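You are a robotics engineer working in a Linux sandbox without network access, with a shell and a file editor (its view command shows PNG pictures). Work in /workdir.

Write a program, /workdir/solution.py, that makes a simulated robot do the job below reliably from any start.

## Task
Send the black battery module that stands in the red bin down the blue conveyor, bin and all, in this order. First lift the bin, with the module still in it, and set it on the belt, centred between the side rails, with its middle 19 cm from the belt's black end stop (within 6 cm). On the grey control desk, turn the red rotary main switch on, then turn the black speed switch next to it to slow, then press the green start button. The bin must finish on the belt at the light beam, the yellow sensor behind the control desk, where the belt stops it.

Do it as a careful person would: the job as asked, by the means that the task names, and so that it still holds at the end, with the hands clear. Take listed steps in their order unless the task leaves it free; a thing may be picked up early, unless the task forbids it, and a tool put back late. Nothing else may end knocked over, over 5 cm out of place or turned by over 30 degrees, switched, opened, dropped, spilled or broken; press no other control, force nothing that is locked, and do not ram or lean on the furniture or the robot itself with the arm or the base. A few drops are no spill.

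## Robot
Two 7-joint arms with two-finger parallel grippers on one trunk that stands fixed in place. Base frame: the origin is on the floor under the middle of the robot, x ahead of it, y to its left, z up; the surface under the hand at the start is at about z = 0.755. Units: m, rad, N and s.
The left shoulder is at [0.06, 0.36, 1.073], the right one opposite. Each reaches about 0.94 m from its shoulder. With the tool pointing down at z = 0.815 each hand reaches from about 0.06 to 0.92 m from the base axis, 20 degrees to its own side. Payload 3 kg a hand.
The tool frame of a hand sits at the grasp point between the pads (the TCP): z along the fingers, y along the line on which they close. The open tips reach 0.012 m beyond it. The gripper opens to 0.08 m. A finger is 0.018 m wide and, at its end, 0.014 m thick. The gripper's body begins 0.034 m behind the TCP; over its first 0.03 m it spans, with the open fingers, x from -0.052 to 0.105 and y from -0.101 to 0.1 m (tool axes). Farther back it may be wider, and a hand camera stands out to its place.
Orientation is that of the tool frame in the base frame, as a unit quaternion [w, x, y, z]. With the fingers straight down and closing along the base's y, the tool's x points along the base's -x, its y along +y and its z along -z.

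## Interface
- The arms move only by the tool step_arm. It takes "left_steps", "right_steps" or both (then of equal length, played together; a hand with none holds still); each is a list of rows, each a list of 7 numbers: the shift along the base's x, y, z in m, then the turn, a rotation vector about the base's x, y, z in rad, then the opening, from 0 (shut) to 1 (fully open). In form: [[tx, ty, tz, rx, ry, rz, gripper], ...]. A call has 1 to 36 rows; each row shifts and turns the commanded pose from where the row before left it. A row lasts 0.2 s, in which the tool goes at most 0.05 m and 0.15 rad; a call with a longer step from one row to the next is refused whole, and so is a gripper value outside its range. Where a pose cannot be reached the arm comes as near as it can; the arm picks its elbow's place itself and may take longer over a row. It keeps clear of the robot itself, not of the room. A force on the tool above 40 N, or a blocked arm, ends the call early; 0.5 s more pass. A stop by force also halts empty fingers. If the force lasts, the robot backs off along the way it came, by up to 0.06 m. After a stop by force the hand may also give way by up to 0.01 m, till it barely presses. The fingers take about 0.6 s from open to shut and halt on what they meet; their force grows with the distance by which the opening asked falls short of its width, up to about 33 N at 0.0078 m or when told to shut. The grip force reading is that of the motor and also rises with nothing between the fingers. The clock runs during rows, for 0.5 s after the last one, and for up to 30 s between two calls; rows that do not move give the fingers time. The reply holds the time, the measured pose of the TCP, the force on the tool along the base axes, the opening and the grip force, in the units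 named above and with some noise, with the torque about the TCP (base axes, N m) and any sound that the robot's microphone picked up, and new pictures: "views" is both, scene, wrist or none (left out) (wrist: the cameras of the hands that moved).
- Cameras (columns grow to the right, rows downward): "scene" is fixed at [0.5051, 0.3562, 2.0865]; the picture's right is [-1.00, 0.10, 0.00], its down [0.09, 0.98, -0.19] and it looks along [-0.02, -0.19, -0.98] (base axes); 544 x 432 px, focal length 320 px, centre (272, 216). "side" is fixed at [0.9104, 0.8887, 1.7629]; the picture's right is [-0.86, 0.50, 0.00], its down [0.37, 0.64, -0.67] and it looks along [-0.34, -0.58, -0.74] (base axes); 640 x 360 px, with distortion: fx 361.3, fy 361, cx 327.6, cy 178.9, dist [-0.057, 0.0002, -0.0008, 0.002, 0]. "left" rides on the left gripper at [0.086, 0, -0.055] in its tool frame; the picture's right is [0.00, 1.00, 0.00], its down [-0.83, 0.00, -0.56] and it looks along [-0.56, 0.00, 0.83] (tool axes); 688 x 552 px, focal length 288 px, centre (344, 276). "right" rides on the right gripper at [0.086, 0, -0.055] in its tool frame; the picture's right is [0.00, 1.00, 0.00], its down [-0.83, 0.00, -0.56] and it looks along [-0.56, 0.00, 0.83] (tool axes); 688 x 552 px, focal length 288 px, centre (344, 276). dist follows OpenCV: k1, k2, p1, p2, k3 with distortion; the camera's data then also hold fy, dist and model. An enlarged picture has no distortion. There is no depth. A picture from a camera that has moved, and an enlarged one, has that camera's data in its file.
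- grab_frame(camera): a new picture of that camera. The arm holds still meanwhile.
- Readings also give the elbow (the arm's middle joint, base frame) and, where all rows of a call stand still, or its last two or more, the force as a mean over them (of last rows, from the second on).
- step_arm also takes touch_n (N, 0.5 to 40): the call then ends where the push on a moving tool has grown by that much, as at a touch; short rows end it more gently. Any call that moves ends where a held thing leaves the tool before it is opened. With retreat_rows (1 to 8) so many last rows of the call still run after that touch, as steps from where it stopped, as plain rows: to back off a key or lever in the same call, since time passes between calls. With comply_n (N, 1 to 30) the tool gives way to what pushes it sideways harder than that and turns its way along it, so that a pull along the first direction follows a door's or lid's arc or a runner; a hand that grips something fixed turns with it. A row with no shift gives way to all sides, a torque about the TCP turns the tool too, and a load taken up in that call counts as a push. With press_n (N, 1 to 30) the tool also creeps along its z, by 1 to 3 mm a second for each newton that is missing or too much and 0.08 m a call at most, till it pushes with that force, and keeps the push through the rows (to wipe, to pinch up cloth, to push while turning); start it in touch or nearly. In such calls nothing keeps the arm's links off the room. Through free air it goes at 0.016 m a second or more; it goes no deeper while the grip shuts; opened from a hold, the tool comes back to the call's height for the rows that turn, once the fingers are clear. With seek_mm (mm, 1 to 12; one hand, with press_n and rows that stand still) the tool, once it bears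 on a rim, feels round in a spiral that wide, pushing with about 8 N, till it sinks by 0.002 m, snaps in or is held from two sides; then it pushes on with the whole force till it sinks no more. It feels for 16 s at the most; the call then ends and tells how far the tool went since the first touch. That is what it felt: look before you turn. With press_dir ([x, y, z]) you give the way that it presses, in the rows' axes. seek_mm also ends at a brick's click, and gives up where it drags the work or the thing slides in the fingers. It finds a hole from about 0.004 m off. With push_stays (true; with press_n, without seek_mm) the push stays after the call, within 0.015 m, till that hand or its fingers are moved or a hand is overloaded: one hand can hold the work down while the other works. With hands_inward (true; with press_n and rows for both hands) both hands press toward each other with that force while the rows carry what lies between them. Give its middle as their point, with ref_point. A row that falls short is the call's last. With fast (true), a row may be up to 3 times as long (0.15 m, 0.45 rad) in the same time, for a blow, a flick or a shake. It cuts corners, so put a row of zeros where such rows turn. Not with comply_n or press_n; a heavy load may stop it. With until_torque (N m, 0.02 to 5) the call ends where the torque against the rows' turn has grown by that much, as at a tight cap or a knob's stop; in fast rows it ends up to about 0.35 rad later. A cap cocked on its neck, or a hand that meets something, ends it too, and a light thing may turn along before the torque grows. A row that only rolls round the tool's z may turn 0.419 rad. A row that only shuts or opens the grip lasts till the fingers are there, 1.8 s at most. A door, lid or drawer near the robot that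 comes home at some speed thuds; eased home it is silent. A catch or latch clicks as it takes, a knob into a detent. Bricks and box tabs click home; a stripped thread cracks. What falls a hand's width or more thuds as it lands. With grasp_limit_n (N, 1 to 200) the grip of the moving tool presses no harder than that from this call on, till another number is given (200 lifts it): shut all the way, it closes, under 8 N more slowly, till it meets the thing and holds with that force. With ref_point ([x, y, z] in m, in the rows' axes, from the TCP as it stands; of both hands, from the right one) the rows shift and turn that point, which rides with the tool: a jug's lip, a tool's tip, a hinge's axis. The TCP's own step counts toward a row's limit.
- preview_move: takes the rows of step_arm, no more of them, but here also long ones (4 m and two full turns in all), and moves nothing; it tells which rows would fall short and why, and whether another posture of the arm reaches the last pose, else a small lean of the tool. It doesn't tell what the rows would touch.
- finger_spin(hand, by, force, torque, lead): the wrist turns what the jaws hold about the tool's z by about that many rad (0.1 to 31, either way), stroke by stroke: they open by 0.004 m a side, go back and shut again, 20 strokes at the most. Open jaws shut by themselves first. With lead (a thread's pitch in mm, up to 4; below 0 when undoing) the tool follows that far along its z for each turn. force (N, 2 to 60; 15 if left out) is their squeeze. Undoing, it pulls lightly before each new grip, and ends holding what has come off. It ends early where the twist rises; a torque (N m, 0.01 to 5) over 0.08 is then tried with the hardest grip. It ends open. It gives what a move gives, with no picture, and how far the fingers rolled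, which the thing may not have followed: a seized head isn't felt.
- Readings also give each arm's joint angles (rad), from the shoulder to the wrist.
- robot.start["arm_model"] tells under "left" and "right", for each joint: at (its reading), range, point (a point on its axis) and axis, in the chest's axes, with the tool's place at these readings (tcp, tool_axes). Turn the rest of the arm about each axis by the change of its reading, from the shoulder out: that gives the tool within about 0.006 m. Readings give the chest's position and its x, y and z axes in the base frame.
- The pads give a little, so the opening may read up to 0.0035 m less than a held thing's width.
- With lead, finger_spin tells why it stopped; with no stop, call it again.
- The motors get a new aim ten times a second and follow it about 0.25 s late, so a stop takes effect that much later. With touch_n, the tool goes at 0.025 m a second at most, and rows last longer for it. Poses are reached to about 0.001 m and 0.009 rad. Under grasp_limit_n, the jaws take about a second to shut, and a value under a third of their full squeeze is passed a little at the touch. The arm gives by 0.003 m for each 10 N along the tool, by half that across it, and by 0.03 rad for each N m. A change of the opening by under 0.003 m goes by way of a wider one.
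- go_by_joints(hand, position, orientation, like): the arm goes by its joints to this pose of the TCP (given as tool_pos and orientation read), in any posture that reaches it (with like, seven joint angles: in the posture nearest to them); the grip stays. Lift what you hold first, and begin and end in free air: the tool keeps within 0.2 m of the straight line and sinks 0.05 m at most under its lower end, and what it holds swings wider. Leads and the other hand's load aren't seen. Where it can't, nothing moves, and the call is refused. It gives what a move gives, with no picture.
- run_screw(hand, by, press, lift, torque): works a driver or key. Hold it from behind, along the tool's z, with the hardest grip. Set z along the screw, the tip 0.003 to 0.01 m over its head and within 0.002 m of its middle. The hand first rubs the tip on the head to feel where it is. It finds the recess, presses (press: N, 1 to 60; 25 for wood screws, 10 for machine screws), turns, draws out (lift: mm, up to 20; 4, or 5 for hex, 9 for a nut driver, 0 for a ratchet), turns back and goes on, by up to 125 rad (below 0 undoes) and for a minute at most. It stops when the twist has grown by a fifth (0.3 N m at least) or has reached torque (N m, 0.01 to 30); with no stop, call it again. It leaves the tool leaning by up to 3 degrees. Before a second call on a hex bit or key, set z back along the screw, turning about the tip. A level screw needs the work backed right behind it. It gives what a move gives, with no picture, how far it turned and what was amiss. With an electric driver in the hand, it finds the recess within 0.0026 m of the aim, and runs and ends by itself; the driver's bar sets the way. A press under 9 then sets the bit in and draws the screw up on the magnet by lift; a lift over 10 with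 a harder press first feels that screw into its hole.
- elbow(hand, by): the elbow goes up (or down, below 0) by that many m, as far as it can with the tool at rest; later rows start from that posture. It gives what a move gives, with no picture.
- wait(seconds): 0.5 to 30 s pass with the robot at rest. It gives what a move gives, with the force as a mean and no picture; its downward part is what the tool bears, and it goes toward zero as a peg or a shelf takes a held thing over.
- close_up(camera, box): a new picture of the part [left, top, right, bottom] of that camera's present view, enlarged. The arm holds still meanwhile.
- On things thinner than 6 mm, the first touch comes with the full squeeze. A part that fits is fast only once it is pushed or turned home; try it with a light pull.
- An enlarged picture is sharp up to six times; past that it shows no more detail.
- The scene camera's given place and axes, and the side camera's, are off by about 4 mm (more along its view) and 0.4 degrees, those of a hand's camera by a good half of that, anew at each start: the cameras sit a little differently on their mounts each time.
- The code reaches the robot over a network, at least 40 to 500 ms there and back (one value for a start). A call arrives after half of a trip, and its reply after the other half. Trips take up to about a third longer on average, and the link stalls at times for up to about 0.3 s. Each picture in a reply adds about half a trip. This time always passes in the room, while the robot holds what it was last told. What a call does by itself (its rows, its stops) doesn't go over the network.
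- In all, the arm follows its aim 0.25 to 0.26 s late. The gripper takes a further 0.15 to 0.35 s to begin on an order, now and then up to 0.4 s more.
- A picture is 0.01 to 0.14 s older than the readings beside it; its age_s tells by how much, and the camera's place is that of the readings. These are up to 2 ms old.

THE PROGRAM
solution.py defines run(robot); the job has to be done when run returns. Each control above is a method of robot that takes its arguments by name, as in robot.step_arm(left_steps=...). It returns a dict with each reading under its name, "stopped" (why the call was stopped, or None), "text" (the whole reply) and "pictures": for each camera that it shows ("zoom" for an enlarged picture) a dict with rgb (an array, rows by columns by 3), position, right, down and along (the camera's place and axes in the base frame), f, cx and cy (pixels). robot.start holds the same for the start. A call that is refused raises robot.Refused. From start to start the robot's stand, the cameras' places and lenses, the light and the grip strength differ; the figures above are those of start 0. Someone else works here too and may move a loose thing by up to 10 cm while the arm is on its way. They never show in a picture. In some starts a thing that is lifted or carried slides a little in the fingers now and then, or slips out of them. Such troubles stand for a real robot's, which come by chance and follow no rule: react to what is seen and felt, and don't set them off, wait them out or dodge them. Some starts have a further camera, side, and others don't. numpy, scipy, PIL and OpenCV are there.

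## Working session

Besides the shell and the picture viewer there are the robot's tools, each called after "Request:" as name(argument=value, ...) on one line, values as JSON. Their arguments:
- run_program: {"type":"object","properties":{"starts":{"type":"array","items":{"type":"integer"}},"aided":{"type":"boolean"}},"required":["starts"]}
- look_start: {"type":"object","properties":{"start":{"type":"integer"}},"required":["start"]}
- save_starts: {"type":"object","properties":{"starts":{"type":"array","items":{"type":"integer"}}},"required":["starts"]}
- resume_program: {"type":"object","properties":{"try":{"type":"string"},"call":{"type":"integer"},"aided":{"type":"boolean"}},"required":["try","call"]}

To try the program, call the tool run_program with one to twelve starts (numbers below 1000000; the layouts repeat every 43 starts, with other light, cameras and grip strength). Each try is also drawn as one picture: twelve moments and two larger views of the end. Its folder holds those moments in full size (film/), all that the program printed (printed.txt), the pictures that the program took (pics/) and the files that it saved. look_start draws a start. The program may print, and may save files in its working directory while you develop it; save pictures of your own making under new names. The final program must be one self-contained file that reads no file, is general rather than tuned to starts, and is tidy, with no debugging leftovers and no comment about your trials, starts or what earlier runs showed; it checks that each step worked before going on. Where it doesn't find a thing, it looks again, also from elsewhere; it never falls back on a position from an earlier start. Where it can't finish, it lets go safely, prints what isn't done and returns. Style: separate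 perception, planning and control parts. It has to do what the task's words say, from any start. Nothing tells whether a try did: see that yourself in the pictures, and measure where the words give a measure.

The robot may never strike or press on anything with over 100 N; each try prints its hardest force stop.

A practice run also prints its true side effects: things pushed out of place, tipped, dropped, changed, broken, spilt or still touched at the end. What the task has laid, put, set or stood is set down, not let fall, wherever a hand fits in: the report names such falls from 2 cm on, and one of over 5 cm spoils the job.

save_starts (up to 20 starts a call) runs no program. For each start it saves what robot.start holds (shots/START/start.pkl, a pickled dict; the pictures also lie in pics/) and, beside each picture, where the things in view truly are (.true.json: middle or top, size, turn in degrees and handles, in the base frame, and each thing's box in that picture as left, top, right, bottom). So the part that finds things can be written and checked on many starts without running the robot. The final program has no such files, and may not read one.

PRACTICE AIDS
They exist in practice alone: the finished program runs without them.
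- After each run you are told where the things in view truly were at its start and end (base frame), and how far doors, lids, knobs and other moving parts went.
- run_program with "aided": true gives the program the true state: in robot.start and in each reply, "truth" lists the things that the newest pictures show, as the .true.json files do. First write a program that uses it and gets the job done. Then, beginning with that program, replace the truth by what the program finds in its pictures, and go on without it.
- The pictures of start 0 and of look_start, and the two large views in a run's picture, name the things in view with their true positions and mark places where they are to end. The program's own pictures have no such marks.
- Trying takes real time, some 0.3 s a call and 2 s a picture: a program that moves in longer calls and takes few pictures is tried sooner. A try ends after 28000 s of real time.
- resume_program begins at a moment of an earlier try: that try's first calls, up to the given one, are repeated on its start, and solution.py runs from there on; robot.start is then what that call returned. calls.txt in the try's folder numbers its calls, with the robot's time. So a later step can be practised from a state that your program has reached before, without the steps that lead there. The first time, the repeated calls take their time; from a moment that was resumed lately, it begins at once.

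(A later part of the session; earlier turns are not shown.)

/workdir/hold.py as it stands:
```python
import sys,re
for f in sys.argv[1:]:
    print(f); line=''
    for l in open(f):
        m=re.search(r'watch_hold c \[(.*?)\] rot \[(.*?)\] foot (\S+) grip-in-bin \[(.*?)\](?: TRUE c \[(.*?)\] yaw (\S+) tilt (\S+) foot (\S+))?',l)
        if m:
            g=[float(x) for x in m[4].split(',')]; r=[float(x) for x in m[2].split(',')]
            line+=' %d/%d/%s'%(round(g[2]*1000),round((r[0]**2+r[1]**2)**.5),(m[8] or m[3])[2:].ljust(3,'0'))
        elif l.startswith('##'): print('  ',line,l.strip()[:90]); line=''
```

Request:
run_program(starts=[5,3], aided=true)

```text
start 5: the program ran to its end; ended at 192 s after 113 calls; force stops 2, the hardest at 40 N; side effects: none; picture: runs/015_start5/film.png
truly, at the start (base frame, m): reject bin middle [0.58, 0.65, 0.831], turned 0.0 degrees; conveyor loading spot top [0.835, 0.23, 0.76], turned -90.0 degrees; bench main switch middle [0.505, -0.49, 0.769], turned to -45.0 degrees (shut -45.0, open 45.0); belt speed switch middle [0.505, -0.42, 0.769], turned to 45.0 degrees (shut -45.0, open 45.0); belt start button middle [0.505, -0.21, 0.765], slid to -0.0 (shut 0.0, open 0.004); conveyor light beam top [0.835, -0.37, 0.76], turned -90.0 degrees; test button middle [0.525, -0.05, 0.75], slid to -0.0 (shut 0.0, open 0.004); bench emergency stop middle [0.6, -0.47, 0.789], slid to 0.0 (shut 0.0, open 0.008); belt direction switch middle [0.505, -0.345, 0.769], turned to 45.0 degrees (shut -45.0, open 45.0); belt stop button middle [0.505, -0.27, 0.765], slid to -0.0 (shut 0.0, open 0.004)
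truly, at the end (base frame, m): reject bin middle [0.834, -0.308, 0.82], turned 0.0 degrees; conveyor loading spot top [0.835, 0.23, 0.76], turned -90.0 degrees; bench main switch middle [0.505, -0.49, 0.769], turned to 45.0 degrees (shut -45.0, open 45.0); belt speed switch middle [0.505, -0.42, 0.769], turned to -44.6 degrees (shut -45.0, open 45.0); belt start button middle [0.505, -0.21, 0.765], slid to -0.0 (shut 0.0, open 0.004); conveyor light beam top [0.835, -0.37, 0.76], turned -90.0 degrees; test button middle [0.525, -0.05, 0.75], slid to -0.0 (shut 0.0, open 0.004); sprung contact pin middle [0.56, 0.085, 0.739], slid to -0.0 (shut 0.0, open 0.003); belt stop button middle [0.505, -0.27, 0.765], slid to -0.0 (shut 0.0, open 0.004); bench emergency stop middle [0.6, -0.47, 0.789], slid to 0.0 (shut 0.0, open 0.008); belt direction switch middle [0.505, -0.345, 0.769], turned to 45.0 degrees (shut -45.0, open 45.0); battery module middle [0.834, -0.238, 0.844], turned -90.0 degrees
truly, parts that move: bench main switch turns from -45 (shut) to 45 (open) degrees: -45 at the start, -45 to 45 on the way, 45 at the end; belt speed switch turns from -45 (shut) to 45 (open) degrees: 45 at the start, -44.6 to 45 on the way, -44.6 at the end; belt start button slides from 0 (shut) to 4 (open) mm: -0 at the start, -0 to 3.1 on the way, -0 at the end; test button slides from 0 (shut) to 4 (open) mm: -0 at the start, -0 to -0 on the way, -0 at the end; bench emergency stop slides from 0 (shut) to 8 (open) mm: 0 at the start, 0 to 0 on the way, 0 at the end; belt direction switch turns from -45 (shut) to 45 (open) degrees: 45 at the start, 45 to 45 on the way, 45 at the end; belt stop button slides from 0 (shut) to 4 (open) mm: -0 at the start, -0 to -0 on the way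, -0 at the end; charger switch turns from -45 (shut) to 45 (open) degrees: -45 at the start, -45 to -45 on the way, -45 at the end
Done: the bin stands on the belt at the light beam.

start 3: the program ran to its end; ended at 163 s after 114 calls; force stops 1, the hardest at 40 N; side effects: none; picture: runs/015_start3/film.png
truly, at the start (base frame, m): reject bin middle [0.58, 0.6, 0.831], turned 0.0 degrees; conveyor loading spot top [0.835, 0.18, 0.76], turned -90.0 degrees; bench main switch middle [0.505, -0.54, 0.769], turned to -45.0 degrees (shut -45.0, open 45.0); belt speed switch middle [0.505, -0.47, 0.769], turned to 45.0 degrees (shut -45.0, open 45.0); belt start button middle [0.505, -0.26, 0.765], slid to -0.0 (shut 0.0, open 0.004); conveyor light beam top [0.835, -0.42, 0.76], turned -90.0 degrees; battery module middle [0.58, 0.67, 0.855], turned -90.0 degrees; belt direction switch middle [0.505, -0.395, 0.769], turned to 45.0 degrees (shut -45.0, open 45.0); belt stop button middle [0.505, -0.32, 0.765], slid to -0.0 (shut 0.0, open 0.004); bench emergency stop middle [0.6, -0.52, 0.789], slid to 0.0 (shut 0.0, open 0.008); small wooden pallet middle [0.65, 0.65, 0.738], turned -90.0 degrees
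truly, at the end (base frame, m): reject bin middle [0.835, -0.358, 0.82], turned 0.0 degrees; conveyor loading spot top [0.835, 0.18, 0.76], turned -90.0 degrees; bench main switch middle [0.505, -0.54, 0.769], turned to 45.0 degrees (shut -45.0, open 45.0); belt speed switch middle [0.505, -0.47, 0.769], turned to -44.3 degrees (shut -45.0, open 45.0); belt start button middle [0.505, -0.26, 0.765], slid to -0.0 (shut 0.0, open 0.004); conveyor light beam top [0.835, -0.42, 0.76], turned -90.0 degrees; bench emergency stop middle [0.6, -0.52, 0.789], slid to 0.0 (shut 0.0, open 0.008); belt direction switch middle [0.505, -0.395, 0.769], turned to 45.0 degrees (shut -45.0, open 45.0); belt stop button middle [0.505, -0.32, 0.765], slid to -0.0 (shut 0.0, open 0.004); small wooden pallet middle [0.65, 0.65, 0.738], turned -90.0 degrees; battery module middle [0.834, -0.288, 0.844], turned -89.0 degrees
truly, parts that move: bench main switch turns from -45 (shut) to 45 (open) degrees: -45 at the start, -45 to 45 on the way, 45 at the end; belt speed switch turns from -45 (shut) to 45 (open) degrees: 45 at the start, -44.3 to 45 on the way, -44.3 at the end; belt start button slides from 0 (shut) to 4 (open) mm: -0 at the start, -0 to 3.1 on the way, -0 at the end; belt direction switch turns from -45 (shut) to 45 (open) degrees: 45 at the start, 45 to 45 on the way, 45 at the end; belt stop button slides from 0 (shut) to 4 (open) mm: -0 at the start, -0 to -0 on the way, -0 at the end; bench emergency stop slides from 0 (shut) to 8 (open) mm: 0 at the start, 0 to 0 on the way, 0 at the end; test button slides from 0 (shut) to 4 (open) mm: -0 at the start, -0 to -0 on the way, -0 at the end; sprung contact pin slides from 0 (shut) to 3 (open) mm: -0 at the start, -0 to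 -0 on the way, -0 at the end
Done: the bin stands on the belt at the light beam.
```

```bash
cd /workdir; python hold.py runs/015_start*/log.txt; grep -B2 -A1 "passed its limit" runs/015_start3/log.txt | cut -c1-230; echo; awk '/measure_desk/{f=1} f' runs/015_start5/log.txt | grep -v " pic " | cut -c1-190
```

```text
runs/015_start3/log.txt
    89/1/771 89/2/795 88/0/794 90/0/793 94/4/783 93/0/795 93/1/796 93/0/795 93/0/796 94/1/795 94/0/792 93/0/794 94/0/793 93/1/794 92/1/794 96/1/796 96/1/795 ## Done: the bin stands on the belt at the light beam.
runs/015_start5/log.txt
    84/0/771 84/1/792 84/0/792 85/0/793 84/1/793 84/1/794 84/0/791 84/0/793 83/0/793 84/0/793 84/0/792 90/4/780 90/2/789 88/1/793 90/1/792 92/1/792 93/0/794 ## Done: the bin stands on the belt at the light beam.
72 step r t 87.1 p [0.5053, -0.5395, 0.8562] F [-0.2, -0.7, 0.1] M [0.01, 0.03, 0.0] gap 0.024 0.1  
73 step r t 88.3 p [0.5062, -0.5386, 0.8066] F [0.6, 0.2, 0.3] M [-0.01, -0.03, -0.01] gap 0.024 0.1  
74 step r t 90.6 p [0.5044, -0.5406, 0.7764] F [0.3, 0.4, -0.4] M [0.03, 0.03, 0.01] gap 0.024 0.0 {'touch_n': 4} stopped in row 9 (right hand): the force on the tool passed its limit at 40 N (the readings are from
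75 step r t 91.5 p [0.5067, -0.5389, 0.7797] F [1.1, 0.2, -0.1] M [0.0, 0.01, -0.01] gap 0.024 0.0  

   = measure_desk [[0.5059, -0.4867, 0.7818], [0.5089, -0.4192, 0.781], [0.5104, -0.209, 0.7593]]
67 step r t 98.5 p [0.5654, -0.5491, 0.8555] F [0.6, -0.7, 1.1] M [-0.02, 0.02, 0.02] gap 0.0799 0.0  
   = read_knob ([0.5079, -0.4927, 0.7818], 44.0)
69 step r t 102.6 p [0.5677, -0.4263, 0.8576] F [-0.6, -0.6, -0.3] M [0.0, -0.01, -0.04] gap 0.0799 0.0  
   = read_knob ([0.5079, -0.4867, 0.7818], 45.0)
   = centre_of_turn [ 0.5049 -0.4897  0.7818]
71 step r t 105.9 p [0.5677, -0.4263, 0.8574] F [0.2, 0.5, -0.9] M [0.03, -0.01, -0.01] gap 0.0237 0.0  
72 step r t 107.4 p [0.5049, -0.4914, 0.8563] F [0.7, -0.7, -0.1] M [-0.02, 0.01, 0.02] gap 0.0237 0.1  
73 step r t 108.9 p [0.5053, -0.4872, 0.8072] F [0.0, 0.0, 0.3] M [0.01, 0.01, 0.0] gap 0.0237 0.1  
74 step r t 111.5 p [0.5049, -0.4885, 0.7764] F [-0.6, 0.3, 2.1] M [0.0, -0.02, 0.03] gap 0.0241 0.1 {'touch_n': 4} stopped in row 9 (right hand): the force on the tool passed its limit at 4
75 step r t 112.6 p [0.5055, -0.4898, 0.7804] F [0.5, 0.7, 0.1] M [0.03, 0.01, -0.03] gap 0.0239 0.1  
76 step r t 115.3 p [0.5053, -0.4896, 0.7804] F [-0.7, -1.1, 0.9] M [0.1, -0.1, -0.01] gap 0.01 12.2 {'grasp_limit_n': 15} 
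77 step r t 119.8 p [0.5052, -0.4903, 0.7804] F [2.8, -2.3, -0.2] M [0.05, 0.12, 0.21] gap 0.0101 13.8   heard: click
78 step r t 121.7 p [0.5054, -0.4904, 0.7802] F [0.6, 0.0, -0.4] M [0.01, 0.02, 0.0] gap 0.0239 0.1  
79 step r t 123.4 p [0.5059, -0.4906, 0.8566] F [-0.6, 0.4, 0.3] M [-0.03, 0.01, 0.0] gap 0.0239 0.0  
80 step r t 124.9 p [0.5651, -0.5516, 0.8584] F [1.0, 0.3, 0.0] M [-0.02, -0.02, 0.0] gap 0.0239 0.0  
   = read_knob ([0.5084, -0.4927, 0.7818], -46.0)
82 step r t 129.0 p [0.5672, -0.3576, 0.8552] F [0.1, 0.6, -0.8] M [-0.01, -0.01, 0.03] gap 0.0239 0.2  
   = read_knob ([0.5079, -0.4167, 0.781], -46.0)
84 step r t 133.2 p [0.5695, -0.4804, 0.8556] F [-0.2, 0.2, -0.1] M [0.02, -0.02, 0.0] gap 0.0239 0.0  
   = read_knob ([0.5084, -0.4227, 0.781], -46.0)
   = centre_of_turn [ 0.5051 -0.42    0.781 ]
86 step r t 135.8 p [0.5694, -0.4805, 0.8557] F [-0.6, -0.7, -0.1] M [0.0, 0.02, 0.02] gap 0.0239 0.1  
87 step r t 137.5 p [0.5052, -0.4191, 0.8558] F [-0.2, -0.8, 0.3] M [0.03, -0.02, 0.0] gap 0.0239 0.1  
88 step r t 139.0 p [0.505, -0.4209, 0.8056] F [-0.1, -0.3, -0.7] M [0.01, -0.03, -0.04] gap 0.0239 0.1  
89 step r t 141.4 p [0.5054, -0.4207, 0.7765] F [-0.6, -0.6, 0.8] M [-0.02, 0.02, -0.01] gap 0.024 0.1 {'touch_n': 4} stopped in row 8 (right hand): the force on the tool passed its limit at
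90 step r t 142.5 p [0.5049, -0.4197, 0.781] F [-0.8, -0.6, 0.3] M [0.0, 0.02, -0.02] gap 0.0239 0.1  
91 step r t 145.4 p [0.5046, -0.4198, 0.781] F [-0.6, -0.7, -0.7] M [0.04, 0.0, 0.27] gap 0.0098 13.3 {'grasp_limit_n': 15} 
92 step r t 149.9 p [0.5049, -0.4203, 0.7809] F [-1.6, 0.0, 3.0] M [-0.01, 0.05, 0.03] gap 0.0097 12.1   heard: click
93 step r t 152.0 p [0.5048, -0.4201, 0.7798] F [0.2, 0.6, 0.1] M [0.01, 0.02, -0.03] gap 0.0241 0.0  
94 step r t 153.7 p [0.5046, -0.4203, 0.8567] F [0.7, 0.5, -1.3] M [0.02, -0.01, -0.01] gap 0.0241 0.0  
95 step r t 155.2 p [0.5671, -0.3596, 0.855] F [0.1, 0.2, 0.6] M [0.01, -0.03, 0.06] gap 0.0241 0.0  
   = read_knob ([0.5081, -0.4165, 0.781], 45.0)
97 step r t 158.5 p [0.5576, -0.3479, 1.1707] F [0.5, 0.0, 0.7] M [0.03, 0.01, 0.0] gap 0.0241 0.0  
   = spot_sensor -0.8828547527079731
99 step r t 162.1 p [0.572, -0.1492, 0.8328] F [-0.7, -0.2, 0.7] M [-0.01, -0.04, 0.01] gap 0.0241 0.1  
101 step r t 165.9 p [0.5697, -0.2711, 0.8344] F [0.2, 0.6, -0.6] M [-0.06, -0.03, 0.03] gap 0.0241 0.1  
   = centre_of_turn [ 0.5046 -0.2101  0.7593]
103 step r t 170.2 p [0.5697, -0.2709, 0.8343] F [-0.1, 0.4, 0.5] M [0.03, 0.01, 0.02] gap 0.0 16.4  
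104 step r t 172.3 p [0.5037, -0.2108, 0.8343] F [0.2, 0.1, -0.2] M [-0.04, -0.01, 0.0] gap 0.0 16.2  
105 step r t 173.8 p [0.5051, -0.2103, 0.7894] F [-1.4, 1.1, -0.6] M [0.03, -0.01, -0.01] gap 0.0 16.6  
106 step r t 176.4 p [0.5046, -0.2097, 0.7792] F [-1.4, -0.9, 3.0] M [-0.01, -0.01, -0.03] gap 0.0 16.3 {'touch_n': 8} stopped in row 9 (right hand): the force on the tool changed by as much
107 step r t 177.9 p [0.505, -0.2098, 0.8325] F [0.8, 0.5, -0.3] M [0.02, 0.01, 0.02] gap 0.0 16.2  
108 step r t 180.2 p [0.5044, -0.2087, 1.0063] F [-0.4, -0.5, 0.2] M [0.0, 0.04, 0.03] gap 0.0 16.5  
109 step r t 182.4 p [0.5566, -0.3506, 1.1669] F [0.4, 0.6, -0.6] M [0.02, -0.02, -0.02] gap 0.0 16.9  
110 wait l t 186.2 p [0.5144, 0.0127, 1.04] F [-0.1, -0.1, 0.0] M [0.0, 0.02, 0.04] gap 0.0482 0.0 {'seconds': 3.0} 
   = measure_bin c [0.842, -0.3089, 0.8205] rot [-0.0, 0.0, -0.3] foot 0.761 TRUE c [0.834, -0.308, 0.82] yaw 0.0 tilt 0 foot 0.76 mod [0.834, -0.238, 0.844]
112 wait l t 190.8 p [0.5144, 0.0127, 1.04] F [0.1, -0.3, 0.2] M [0.01, 0.01, -0.04] gap 0.0482 0.1 {'seconds': 3.0} 
   = measure_bin c [0.842, -0.3089, 0.8205] rot [-0.0, 0.0, -0.3] foot 0.761 TRUE c [0.834, -0.308, 0.82] yaw 0.0 tilt 0 foot 0.76 mod [0.834, -0.238, 0.844]
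## Done: the bin stands on the belt at the light beam.
```

```bash
cd /workdir; cat mk.sh; wc -l src/*.py; cat src/p0_head.py src/p2_plan.py
```

```text
#!/bin/bash
cd /workdir
cat src/p0_head.py src/p1_percep.py src/p2_plan.py src/p3_ctrl.py > solution.py
[ "$1" = dev ] && cat src/dev.py $2 >> solution.py
python -c "import ast;ast.parse(open('solution.py').read())"
   46 src/dev.py
   83 src/p0_head.py
  511 src/p1_percep.py
  108 src/p2_plan.py
  423 src/p3_ctrl.py
 1171 total
"""Send the battery module down the conveyor in its red bin.

The left hand sets the bin on the belt; the right hand works the control desk.
The file has four parts: what is known about the things, perception, planning and control.
"""
from dataclasses import dataclass

import cv2
import numpy as np
from scipy.ndimage import map_coordinates
from scipy.spatial.transform import Rotation

# ----------------------------------------------------------------------------------------------
# Shapes of the things and of the hand (m, N, degrees)
# ----------------------------------------------------------------------------------------------

UP = np.array([0.0, 0.0, 1.0])
WORK_HEIGHT = 0.755                     # rough height of the work, a first guess for every search

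# Bin frame: origin under the middle of the floor, x across, y from the low front to the back.
BIN_RIM = (0.082, 0.139, 0.119)         # half width, half length and height at the rim
BIN_FOOT = (0.081, 0.133, 0.0)
BIN_FRONT_HEIGHT, BIN_CORNER_POST = 0.064, 0.009
MODULE_RADIUS, LID_RADIUS, MODULE_TOP = 0.043, 0.039, 0.164
MODULE_WEIGHT_SHARE = 0.62

END_STOP_HEIGHT = 0.02
LOADING_DISTANCE = 0.19                 # from the end stop to the middle of the bin

KNOB_RADIUS = 0.016

# Hand, in its tool frame.
FULL_OPENING = 0.08
PALM_DEPTH, PALM_HALF_THICKNESS, PALM_HALF_SPAN = 0.034, 0.02, 0.1
FINGER_TIP = 0.012


def turn(axis, degrees):
    return Rotation.from_euler(axis, degrees, degrees=True)


def wrapped(degrees):
    return (degrees + 180.0) % 360.0 - 180.0


def bearing(vector):
    return float(np.degrees(np.arctan2(vector[1], vector[0])))


@dataclass
class Pose:
    """A frame, given by its origin and rotation in the base frame."""
    origin: np.ndarray
    rotation: Rotation

    def to_base(self, points):
        return self.origin + self.rotation.apply(points)

    def to_local(self, points):
        return self.rotation.inv().apply(np.asarray(points) - self.origin)

    def __mul__(self, other):
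        return Pose(self.to_base(other.origin), self.rotation * other.rotation)

    def inverse(self):
        return Pose(self.to_local(np.zeros(3)), self.rotation.inv())

    def shifted(self, shift):
        return Pose(self.origin + shift, self.rotation)

    def nudged(self, step):
        """This pose shifted by step[:3] and turned about its origin by step[3:]."""
        return Pose(self.origin + step[:3], Rotation.from_rotvec(step[3:]) * self.rotation)

    @property
    def yaw(self):
        return bearing(self.rotation.apply([1.0, 0.0, 0.0]))

    @property
    def tilt(self):
        return float(np.degrees(np.arccos(np.clip(self.rotation.apply(UP)[2], -1.0, 1.0))))


# ----------------------------------------------------------------------------------------------
# Planning
# ----------------------------------------------------------------------------------------------

FINGERS_DOWN = Rotation.from_matrix(np.diag([-1.0, 1.0, -1.0]))

# A flat pinch on a wall can't bear the bin's leverage. The hand leans away from the bin, so that
# the wall is wedged between one fingertip and the root of the other finger, and it points its
# fingers towards the module, so that they hold near the balance point.
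WEDGE_LEAN, WEDGE_PITCH, WEDGE_OPENING = 28.0, 15.0, 0.6
WEDGE = turn("x", WEDGE_PITCH) * turn("y", -WEDGE_LEAN) * turn("z", -90) * FINGERS_DOWN

# Boxes of the hand in its tool frame, as (lowest corner, highest corner).
HAND_BOXES = np.array([
    [(-PALM_HALF_THICKNESS, -PALM_HALF_SPAN, -0.2), (PALM_HALF_THICKNESS, PALM_HALF_SPAN, -PALM_DEPTH)],
    [(-0.009, -0.04, -PALM_DEPTH), (0.009, 0.04, FINGER_TIP)],
    [(-0.052, -0.013, -0.2), (0.105, 0.013, -0.038)]])

CARRY_CLEARANCE = 0.02
CARRY_STEP = 0.06
# How far off the belt's middle line the bin may be (x) at each distance before the stop (y).
FUNNEL_Y, FUNNEL_X = (0.03, 0.10, 0.19), (0.0, 0.015, 0.05)


def fingers_down(heading):
    """The tool pointing down, its camera trailing behind this heading and looking along it."""
    return turn("z", heading) * FINGERS_DOWN


def facing_away(bin_pose):
    """The bin's frame, turned round if need be so that its x points away from the robot."""
    flip = 180 if abs(bin_pose.yaw) > 90 else 0
    return Pose(bin_pose.origin, bin_pose.rotation * turn("z", flip))


def hand_clearance(tool, points):
    """The least distance between the hand and these points."""
    local = tool.to_local(points)[:, None]
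    outside = np.maximum(HAND_BOXES[:, 0] - local, local - HAND_BOXES[:, 1])
    return np.linalg.norm(np.maximum(outside, 0), axis=2).min()


def plan_grasp(bin_pose, module):
    """The tool pose on the bin's near wall that is closest to the balance point and clear of the
    module, with the palm resting on the rim."""
    frame = facing_away(bin_pose)
    module = frame.to_local(bin_pose.to_base([*module, 0.0]))[:2]
    surface = module_rings(module, np.linspace(MODULE_TOP - 0.08, MODULE_TOP, 17))
    lean, pitch = np.radians([WEDGE_LEAN, WEDGE_PITCH])
    depth = PALM_DEPTH * np.cos(pitch) / np.cos(lean) - PALM_HALF_THICKNESS * np.sin(pitch)
    candidates = [Pose(np.array([-BIN_RIM[0] - 0.002, y, BIN_RIM[2] - depth]), WEDGE)
                  for y in np.arange(-0.11, 0.11, 0.002)]
    clear = [tool for tool in candidates if hand_clearance(tool, surface) > 0.003]
    balance = MODULE_WEIGHT_SHARE * module[1]
    return frame * min(clear or candidates[:1], key=lambda tool: abs(tool.origin[1] - balance))


def loading_pose(belt, bin_pose):
    """Where the bin is to stand on the belt, lengthwise, by the smaller turn."""
    flip = 180 if abs(wrapped(bin_pose.yaw - belt.pose.yaw)) > 90 else 0
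    return belt.pose * Pose(np.array([0.0, -LOADING_DISTANCE, 0.0]), turn("z", flip))


def is_loaded(belt, bin_pose):
    error = loading_pose(belt, bin_pose).inverse() * bin_pose
    return bool(np.all(abs(error.origin) < (0.01, 0.025, 0.03))
                and abs(error.yaw) < 4 and error.tilt < 4)


def plan_carry(belt, bin_pose):
    """Level poses of the lifted bin, a short step apart, that end above the loading place.

    The bin enters low over the end stop, lengthwise, and so passes between the rails and posts.
    """
    x, y, z = belt.pose.to_local(bin_pose.origin)
    over_stop = y > -BIN_RIM[1] - 0.015
    height = max(z, END_STOP_HEIGHT if over_stop else 0.0) + CARRY_CLEARANCE
    corners = [(x, y)]
    if abs(x) > FUNNEL_X[-1] + 0.01:
        y = max(y, FUNNEL_Y[-1])
    for station in [y] + [station for station in FUNNEL_Y[::-1] if station < y]:
        room = np.interp(station, FUNNEL_Y, FUNNEL_X)
        corners.append((np.clip(x, -room, room), station))
    corners = np.array(corners + [(0.0, -LOADING_DISTANCE)])
    places = [corners[0]]
    for a, b in zip(corners, corners[1:]):
        count = int(np.ceil(np.linalg.norm(b - a) / CARRY_STEP))
        places += [a + (b - a) * (k + 1) / count for k in range(count)]
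    goal = loading_pose(belt, bin_pose)
    skew = wrapped(bin_pose.yaw - goal.yaw)
    return [Pose(belt.pose.to_base([*place, height]),
                 turn("z", goal.yaw + np.sign(skew) * max(0.0, abs(skew) - 15.0 * k)))
            for k, place in enumerate(places + places[-1:])]


def hold_is_failing(first, now):
    """Whether the bin has slid or swung too far in the fingers; both poses are in the tool frame."""
    slide = np.linalg.norm(now.inverse().origin - first.inverse().origin)
    return slide > 0.012 or np.degrees((now.rotation * first.rotation.inv()).magnitude()) > 10


def search_places(side):
    """Camera places from which one hand overlooks its half of the workplace."""
    sign = 1 if side == "left" else -1
    return [np.array([x, sign * y, WORK_HEIGHT + 0.45])
            for x, y in ((0.4, 0.5), (0.4, 0.2), (0.55, 0.35), (0.3, 0.35), (0.4, 0.0))]
```

```bash
cd /workdir; cat src/p1_percep.py
```

```text
# ----------------------------------------------------------------------------------------------
# Perception
# ----------------------------------------------------------------------------------------------

COLOUR_LEVELS = {"red": 0.13, "violet": 0.08, "green": 0.05, "yellow": 0.10}
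FAINT = 0.35                            # share of its level that a colour keeps under glare


class View:
    """A picture, freed of distortion and colour cast, with the camera that took it."""

    def __init__(self, picture, last_row=None):
        rgb = np.ascontiguousarray(picture["rgb"][:last_row])
        self.focal = np.array([picture["f"], picture.get("fy") or picture["f"]], float)
        self.centre = np.array([picture["cx"], picture["cy"]], float) - 0.5
        self.position = np.array(picture["position"], float)
        self.axes = np.array([picture["right"], picture["down"], picture["along"]], float)
        self.size = np.array(rgb.shape[1::-1])
        if picture.get("dist") is not None:
            matrix = np.diag([*self.focal, 1.0])
            matrix[:2, 2] = self.centre
            rgb = cv2.undistort(rgb, matrix, np.array(picture["dist"], float))
        self.rgb = self._balanced(cv2.GaussianBlur(rgb.astype(np.float32), (0, 0), 0.7))
        self.grey = self.rgb.mean(axis=2)
        self._scores = {}

    @staticmethod
    def _balanced(rgb):
        pixels = rgb[::4, ::4].reshape(-1, 3)
        greyish = pixels[np.ptp(pixels, axis=1) < 0.2 * pixels.max(axis=1)]
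        if len(greyish) < 100:
            return rgb
        cast = np.median(greyish / greyish.mean(axis=1, keepdims=True), axis=0)
        return rgb / cast.astype(np.float32)

    def score(self, colour):
        """How strongly each pixel shows the colour, whatever its brightness."""
        if colour not in self._scores:
            r, g, b = np.moveaxis(self.rgb / (3 * self.grey + 30)[..., None], 2, 0)
            self._scores = {"red": r - g - abs(g - b),
                            "violet": b - g - 2.5 * abs(g - r),
                            "green": g - np.maximum(r, b),
                            "yellow": g - b - abs(r - g)}
        return self._scores[colour]

    def mask(self, colour, share=1.0):
        return (self.score(colour) > share * COLOUR_LEVELS[colour]).astype(np.uint8)

    def in_camera(self, points):
        return (np.asarray(points) - self.position) @ self.axes.T

    def to_pixels(self, seen):
        return self.centre + self.focal * seen[..., :2] / np.maximum(seen[..., 2:], 1e-3)

    def project(self, points):
        return self.to_pixels(self.in_camera(points))

    def rays(self, pixels):
        flat = (np.asarray(pixels) - self.centre) / self.focal
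        return flat @ self.axes[:2] + self.axes[2]

    def on_level(self, pixels, height):
        """Where the rays through these pixels meet the level plane at that height."""
        rays = self.rays(pixels)
        return self.position + rays * (height - self.position[2]) / np.minimum(rays[..., 2:], -1e-3)

    def contains(self, pixels, margin=3):
        return np.all((pixels >= margin) & (pixels < self.size - margin), axis=-1)

    def paint(self, polygons):
        """The mask that these convex polygons in space cover in the picture."""
        mask = np.zeros(self.size[::-1], np.uint8)
        for polygon in polygons:
            seen = clip_near(self.in_camera(polygon))
            if len(seen) >= 3:
                corners = np.round(self.to_pixels(seen) * 16).astype(np.int32)
                cv2.fillConvexPoly(mask, cv2.convexHull(corners), 1, shift=4)
        return mask


def clip_near(polygon, near=0.015):
    """The part of a polygon, in camera axes, that lies in front of the camera."""
    kept = []
    for a, b in zip(polygon, np.roll(polygon, -1, axis=0)):
        if a[2] >= near:
            kept.append(a)
        if (a[2] >= near) != (b[2] >= near):
            kept.append(a + (b - a) * (near - a[2]) / (b[2] - a[2]))
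    return np.array(kept)


def sample(image, pixels):
    return map_coordinates(image, [pixels[..., 1], pixels[..., 0]], order=1, mode="nearest",
                           output=np.float32)


def triangulate(sightings):
    """The point nearest to the rays of these (view, pixel) pairs, and its worst miss in m."""
    across = []
    for view, pixel in sightings:
        ray = view.rays(pixel)
        across.append(np.eye(3) - np.outer(ray, ray) / (ray @ ray))
    places = [view.position for view, _ in sightings]
    point = np.linalg.solve(sum(across), sum(a @ p for a, p in zip(across, places)))
    return point, max(np.linalg.norm(a @ (point - p)) for a, p in zip(across, places))


@dataclass
class Patch:
    """A connected area of one colour, measured on a level plane."""
    pixels: np.ndarray
    centre: np.ndarray
    area: float
    length: float
    width: float
    direction: float


def find_patches(view, mask, height, least_area):
    """The patches of a mask that lie within the robot's surroundings, the largest first."""
    _, labels, stats, _ = cv2.connectedComponentsWithStats(mask)
    patches = []
    for label in np.flatnonzero(stats[1:, cv2.CC_STAT_AREA] >= 4) + 1:
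        left, top, width, tall = stats[label, :4]
        rows, columns = np.nonzero(labels[top:top + tall, left:left + width] == label)
        pixels = np.column_stack([columns + left, rows + top]).astype(float)
        points = view.on_level(pixels, height)
        near = np.linalg.norm(points[:, :2], axis=1) < 1.4
        if near.sum() < 4:
            continue
        pixels, points = pixels[near], points[near]
        depth = view.in_camera(points)[:, 2]
        area = np.sum(depth ** 3) / (view.focal.prod() * (view.position[2] - height))
        if area >= least_area:
            middle, sides, angle = cv2.minAreaRect(points[:, :2].astype(np.float32))
            patches.append(Patch(pixels, np.array([*middle, height]), area, max(sides), min(sides),
                                 angle if sides[0] >= sides[1] else angle + 90.0))
    return sorted(patches, key=lambda patch: -patch.area)


# ---- Fitting the outline of a coloured shape

def edge_samples(polygons, spacing):
    """Points along the edges of the polygons, and the direction of the edge at each."""
    points, directions, done = [], [], set()
    for polygon in polygons:
        for a, b in zip(polygon, np.roll(polygon, -1, axis=0)):
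            key = frozenset([tuple(a), tuple(b)])
            if key not in done:
                done.add(key)
                length = np.linalg.norm(b - a)
                count = max(1, int(length / spacing))
                points.extend(a + (b - a) * (np.arange(count)[:, None] + 0.5) / count)
                directions.extend([(b - a) / length] * count)
    return np.array(points), np.array(directions)


def outline(view, polygons, points, directions):
    """Which edge samples lie on the outline of the shape, their pixels and outward normals."""
    pixels = view.project(points)
    along = view.project(points + 1e-3 * directions) - pixels
    normals = along[:, ::-1] * [1, -1] / (np.linalg.norm(along, axis=1, keepdims=True) + 1e-9)
    cover = view.paint(polygons)
    outward = sample(cover, pixels - 2.5 * normals) - sample(cover, pixels + 2.5 * normals)
    usable = (abs(outward) > 0.9) & view.contains(pixels) & (view.in_camera(points)[:, 2] > 0.03)
    index = np.flatnonzero(usable)
    return index, pixels[index], normals[index] * np.sign(outward[index])[:, None]


def colour_border(view, colour, pixels, normals, reach):
    """How far along each normal the colour ends, in pixels; NaN where it doesn't within reach."""
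    def profiles(steps):
        return sample(view.score(colour), pixels[:, None] + steps[..., None] * normals[:, None])

    steps = np.arange(-reach - 2, reach + 4.0)
    coloured = profiles(steps[None]) > FAINT * COLOUR_LEVELS[colour]
    falls = coloured[:, :-3] & coloured[:, 1:-2] & ~coloured[:, 2:-1] & ~coloured[:, 3:]
    last = steps[1 + np.where(falls, abs(steps[1:-2]), np.inf).argmin(axis=1)]
    slope = profiles(last[:, None] + np.arange(-3.0, 3.0))
    filled = np.clip(slope / (slope.max(axis=1, keepdims=True) + 1e-9), 0, 1)
    filled = np.maximum.accumulate(filled[:, ::-1], axis=1).sum(axis=1)
    return np.where(falls.any(axis=1), last - 3.5 + filled, np.nan)


def fit_outline(views, colour, shape, slack, reaches):
    """Fit a shape to the colour's border in the views.

    shape(x) gives polygons, edge samples and their directions for the parameters x, which start
    at zero and are held back by their slack. Returns x and the share of the outline that agrees.
    """
    slack = np.asarray(slack, float)
    x = np.zeros(len(slack))
    agreement = 0.0
    for reach in reaches:
        polygons, points, directions = shape(x)
        moved = [shape(x + 1e-4 * unit)[1] for unit in np.eye(len(x))]
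        misses, slopes = [], []
        for view in views:
            index, pixels, normals = outline(view, polygons, points, directions)
            misses.append(colour_border(view, colour, pixels, normals, reach))
            slopes.append(np.column_stack(
                [((view.project(m[index]) - pixels) * normals).sum(axis=1) / 1e-4 for m in moved]))
        misses, slopes = np.concatenate(misses), np.vstack(slopes)
        found = ~np.isnan(misses)
        if found.sum() < 15:
            return x, 0.0
        misses, slopes = misses[found], slopes[found]
        scale = max(1.0, reach / 5)
        step = np.zeros(len(x))
        for _ in range(5):
            weights = 1 / (1 + ((misses - slopes @ step) / scale) ** 2) ** 2 / (3 * scale) ** 2
            step = np.linalg.solve(slopes.T @ (slopes * weights[:, None]) + np.diag(slack ** -2),
                                   slopes.T @ (weights * misses) - x / slack ** 2)
        x = x + step
        agreement = np.sum(abs(misses - slopes @ step) < 2.0) / len(found)
    return x, agreement


# ---- The bin and the module

def bin_faces():
    def corner(side, end, height, inset=0.0):
        x, y, z = np.add(BIN_FOOT, np.subtract(BIN_RIM, BIN_FOOT) * height / BIN_RIM[2])
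        return side * (x - inset), end * y, z

    rim, front, post = BIN_RIM[2], BIN_FRONT_HEIGHT, BIN_CORNER_POST
    faces = [[corner(-1, -1, 0), corner(1, -1, 0), corner(1, 1, 0), corner(-1, 1, 0)]]
    for end, top in ((-1, front), (1, rim)):
        faces.append([corner(-1, end, 0), corner(1, end, 0),
                      corner(1, end, top), corner(-1, end, top)])
    for side in (-1, 1):
        faces.append([corner(side, -1, 0), corner(side, 1, 0),
                      corner(side, 1, rim), corner(side, -1, rim)])
        faces.append([corner(side, -1, front), corner(side, -1, front, post),
                      corner(side, -1, rim, post), corner(side, -1, rim)])
    return np.array(faces)


BIN_FACES = bin_faces()
BIN_EDGES = edge_samples(BIN_FACES, 0.005)
WIDE_SEARCH = (40, 40, 28, 20, 14, 10, 7, 5, 4, 4)
NARROW_SEARCH = (20, 14, 10, 7, 5, 4, 4)


def fit_bin(views, guess, slack, reaches):
    """The bin's pose near a guess, and the share of its outline that agrees with the views."""
    def shape(x):
        pose = guess.nudged(x)
        return ([pose.to_base(face) for face in BIN_FACES], pose.to_base(BIN_EDGES[0]),
                pose.rotation.apply(BIN_EDGES[1]))

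    x, agreement = fit_outline(views, "red", shape, slack, reaches)
    return guess.nudged(x), agreement


def spot_bin(view):
    """A rough pose of the red bin, from any camera."""
    for patch in find_patches(view, view.mask("red"), WORK_HEIGHT + 0.7 * BIN_RIM[2], 0.006):
        if patch.length < 0.5:
            return Pose(patch.centre * [1, 1, 0] + WORK_HEIGHT * UP, turn("z", patch.direction - 90))
    return None


def bin_cover(view, pose):
    return view.paint([pose.to_base(face) for face in BIN_FACES])


def bin_mismatch(view, pose):
    """The red that spills over the bin's outline, and what is bright but not red inside it,
    as a share of the bin's area in the picture."""
    cover = bin_cover(view, pose) > 0
    _, labels = cv2.connectedComponents(view.mask("red"))
    red = np.isin(labels, np.unique(labels[cover & (labels > 0)]))
    if red.sum() <= 0.35 * cover.sum():
        return 1.0
    hollow = cover & (view.mask("red", FAINT) == 0) & (view.grey > 0.6 * np.median(view.grey))
    return ((red & ~cover).sum() + hollow.sum()) / cover.sum()


def measure_bin(view, last=None):
    """The pose of the standing bin in a near view, or None if no pose explains the picture.

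    The bin is taken to stand level unless a tilt explains the picture clearly better.
    """
    guesses = [] if last is None else [last]
    rough = spot_bin(view)
    if rough is not None:
        guesses += [Pose(rough.origin, turn("z", by) * rough.rotation) for by in (0, 180)]
    fits = []
    for guess in guesses:
        upright = Pose(guess.origin, turn("z", guess.yaw))
        level = fit_bin([view], upright, (0.05, 0.05, 0.02, 1e-4, 1e-4, 0.3), WIDE_SEARCH)
        start = guess if guess.tilt > 1 else level[0]
        tilted = fit_bin([view], start, (0.03, 0.03, 0.03, 0.15, 0.15, 0.1), WIDE_SEARCH)
        for (pose, agreement), handicap in ((level, 0.0), (tilted, 0.12)):
            mismatch = bin_mismatch(view, pose)
            if agreement > 0.45 and mismatch < 0.25 and pose.tilt < 25:
                fits.append((agreement - 5 * mismatch - handicap, pose))
    return max(fits, key=lambda fit: fit[0])[1] if fits else None


def module_rings(place, heights, radius=MODULE_RADIUS):
    """Rings of points round the module that stands at this place of the bin's floor."""
    angles = np.linspace(0, 2 * np.pi, 32, endpoint=False)
    ring = place + radius * np.column_stack([np.cos(angles), np.sin(angles)])
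    return np.vstack([np.column_stack([ring, np.full(len(ring), z)]) for z in heights])


def find_module(view, bin_pose):
    """Where the module stands on the bin's floor, by its round lid; None if no lid is seen."""
    not_red = np.clip(2 - view.score("red") / COLOUR_LEVELS["red"], 0, 1)
    dark = view.grey < 0.6 * np.median(view.grey)
    evidence = np.where(bin_cover(view, bin_pose), not_red, dark).astype(np.float32)
    lid = np.vstack([module_rings(0, [MODULE_TOP], share * LID_RADIUS) for share in (0.5, 0.8, 0.96)])
    around = np.vstack([module_rings(0, [MODULE_TOP], share * LID_RADIUS) for share in (1.04, 1.2)])

    def share_on_module(points, places):
        moved = points + np.pad(places, ((0, 0), (0, 1)))[:, None]
        pixels = view.project(bin_pose.to_base(moved.reshape(-1, 3)))
        return (sample(evidence, pixels) * view.contains(pixels)).reshape(len(places), -1).mean(axis=1)

    room = np.subtract(BIN_RIM[:2], MODULE_RADIUS)
    best, span = np.zeros(2), room
    for step in (0.005, 0.001):
        xs, ys = np.meshgrid(*(np.arange(-half, half + step / 2, step) for half in span))
        places = np.clip(best + np.column_stack([xs.ravel(), ys.ravel()]), -room, room)
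        inside, outside = share_on_module(lid, places), share_on_module(around, places)
        index = np.argmax(inside - 0.5 * outside)
        best, span = places[index], (step, step)
    return best if inside[index] > 0.8 and outside[index] < 0.7 else None


# ---- The conveyor

@dataclass
class Belt:
    """The belt's frame has its origin in the middle of the end stop's foot; it runs towards -y."""
    pose: Pose
    half_width: float


def stop_is_black(view, belt):
    """Whether a black band closes the belt at its origin."""
    across = np.linspace(-0.6, 0.6, 9) * belt.half_width

    def band(image, along):
        pixels = view.project(belt.pose.to_base([(x, along, 0.0) for x in across]))
        return np.median(sample(image, pixels)) if view.contains(pixels).all() else np.nan

    beyond = np.array([band(view.grey, along) for along in np.arange(0.0, 0.04, 0.004)])
    return bool(band(view.score("violet"), -0.03) > COLOUR_LEVELS["violet"]
                and np.any(beyond < 0.65 * band(view.grey, -0.06)))


def spot_belt(view):
    """A rough frame of the blue belt, from any camera that sees its end stop."""
    mask = cv2.morphologyEx(view.mask("violet"), cv2.MORPH_OPEN, np.ones((5, 5)))
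    for patch in find_patches(view, mask, WORK_HEIGHT, 0.03):
        if not 0.12 < patch.width < 0.4:
            continue
        for direction in (patch.direction, patch.direction + 180):
            rotation = turn("z", direction - 90)
            end = patch.centre + rotation.apply([0, patch.length / 2, 0])
            belt = Belt(Pose(end, rotation), patch.width / 2)
            if stop_is_black(view, belt):
                return belt
    return None


def measure_belt(views, guess):
    """The belt's frame and width, from views at different heights above its end."""
    along, across = np.linspace(-0.45, -0.02, 60), np.linspace(-0.8, 0.8, 30)
    edges = np.array([(side, y, 0) for side in (-1, 1) for y in along] + [(x, 0, 0) for x in across])
    directions = np.array([(0.0, 1.0, 0.0)] * 2 * len(along) + [(1.0, 0.0, 0.0)] * len(across))
    sheet = np.array([(-1, 0, 0), (1, 0, 0), (1, -1, 0), (-1, -1, 0)])

    def belt_at(x):
        return Belt(guess.pose.nudged([*x[:3], 0, 0, x[3]]), guess.half_width + x[4])

    def shape(x):
        belt = belt_at(x)
        stretch = np.array([belt.half_width, 1, 1])
        return ([belt.pose.to_base(sheet * stretch)], belt.pose.to_base(edges * stretch),
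                belt.pose.rotation.apply(directions))

    x, agreement = fit_outline(views, "violet", shape, (0.05, 0.05, 0.05, 0.1, 0.03), WIDE_SEARCH)
    belt = belt_at(x)
    return belt if agreement > 0.6 and all(stop_is_black(view, belt) for view in views) else None


def spot_sensor(view, belt, desk_middle):
    """How far along the belt (its y) the yellow sensor behind the desk stands."""
    desk = belt.pose.to_local(desk_middle)
    places = [belt.pose.to_local(patch.centre)
              for patch in find_patches(view, view.mask("yellow"), belt.pose.origin[2] + 0.06, 3e-5)
              if patch.length < 0.08]
    behind = [y for x, y, _ in places
              if 0 < -np.sign(desk[0]) * x - belt.half_width < 0.1 and abs(y - desk[1]) < 0.25]
    return min(behind, key=lambda y: abs(y - desk[1]), default=None)


# ---- The control desk

@dataclass
class Desk:
    """The tops of the three controls, and the bearing of 'away from the operator'."""
    main_switch: np.ndarray
    speed_switch: np.ndarray
    start_button: np.ndarray

    @property
    def ahead(self):
        return bearing(self.start_button - self.main_switch) - 90.0

    @property
    def middle(self):
        return (self.main_switch + self.start_button) / 2


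def small_patches(view, mask, height):
    """Patches of about the size of a knob or a button."""
    return [patch for patch in find_patches(view, mask, height, 1e-4) if patch.length < 0.07]


def spot_desk(view, height=WORK_HEIGHT + 0.02):
    """The row of controls that leads from a red knob over black ones to a green button."""
    dark = (view.rgb.max(axis=2) < 0.5 * np.median(view.grey)).astype(np.uint8)
    blacks = small_patches(view, dark & (1 - view.mask("red")), height)
    best, best_count = None, 1
    for green in small_patches(view, view.mask("green"), height):
        for red in small_patches(view, view.mask("red"), height):
            length = np.linalg.norm(green.centre - red.centre)
            row = Pose(red.centre, turn("z", bearing(green.centre - red.centre)))
            between = sorted((x, index) for index, black in enumerate(blacks)
                             for x, y, _ in [row.to_local(black.centre)]
                             if 0.035 < x < length - 0.03 and abs(y) < 0.012)
            if length < 0.5 and len(between) > best_count and between[0][0] < 0.1:
                best = Desk(red.centre, blacks[between[0][1]].centre, green.centre)
                best_count = len(between)
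    return best


def measure_desk(sightings):
    """The tops of the controls in space, from (view, rough desk) pairs seen from apart."""
    if any(desk is None for _, desk in sightings):
        return None
    tops = []
    for name, rise in (("main_switch", 0.01), ("speed_switch", 0.01), ("start_button", 0.002)):
        middle, miss = triangulate([(view, view.project(getattr(desk, name))) for view, desk in sightings])
        if miss > 0.005:
            return None
        tops.append(middle + rise * UP)
    return Desk(*tops)


def centre_of_turn(first, second, degrees):
    """A thing's true place, from where it seemed to be before and after the camera went round it.

    The error of the camera's mounting turns with the hand, and so drops out.
    """
    spin = turn("z", degrees).as_matrix()[:2, :2]
    error = np.linalg.solve(spin - np.eye(2), (second - first)[:2])
    return first - np.append(error, 0.0)


def top_view(view, image, centre, half_size, grain):
    """A square of the level plane through centre; columns run along x and rows along y."""
    offsets = np.arange(-half_size, half_size + 1) * grain
    xs, ys = np.meshgrid(offsets, offsets)
    return sample(image, view.project(centre + np.dstack([xs, ys, np.zeros_like(xs)])))


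def knob_template(angle, half_size, grain):
    """A knob from above with its pointer at this bearing, and the weight of each of its pixels."""
    offsets = np.arange(-half_size, half_size + 1) * grain
    xs, ys = np.meshgrid(offsets, offsets)
    cos, sin = np.cos(np.radians(angle)), np.sin(np.radians(angle))
    along, across = xs * cos + ys * sin, abs(ys * cos - xs * sin)
    pointer = (across < 0.0012) & (along > 0.0015) & (along < KNOB_RADIUS)
    bar = (across < 0.0036) & (abs(along) < KNOB_RADIUS - 0.001)
    return cv2.GaussianBlur(pointer.astype(np.float32), (0, 0), 1.2), bar.astype(np.float32)


def read_knob(view, guess):
    """The middle of a knob's top near the guess and the bearing of its white pointer, or None."""
    grain, half_size, reach = 0.0005, 38, 24
    whiteness = np.maximum(2 * view.rgb.min(axis=2) - view.rgb.max(axis=2), 0)
    whiteness = top_view(view, whiteness, guess, half_size + reach, grain)

    def match(angle):
        template, weight = knob_template(angle, half_size, grain)
        scores = cv2.matchTemplate(whiteness, template, cv2.TM_CCOEFF_NORMED, mask=weight)
        _, score, _, place = cv2.minMaxLoc(np.where(abs(scores) <= 1, scores, 0))
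        return score, angle, place

    _, rough, _ = max(match(angle) for angle in range(0, 360, 6))
    score, angle, place = max(match(angle) for angle in range(rough - 5, rough + 6))
    if score < 0.55:
        return None
    return guess + np.append(np.subtract(place, reach) * grain, 0.0), wrapped(angle)


def read_button(view, guess):
    """The middle of the green button's top near the guess, or None."""
    green = top_view(view, view.score("green"), guess, 60, 0.0005)
    rows, columns = np.nonzero(green > max(0.5 * green.max(), COLOUR_LEVELS["green"]))
    if len(rows) < 400:
        return None
    return guess + np.array([columns.mean() - 60, rows.mean() - 60, 0.0]) * 0.0005
```

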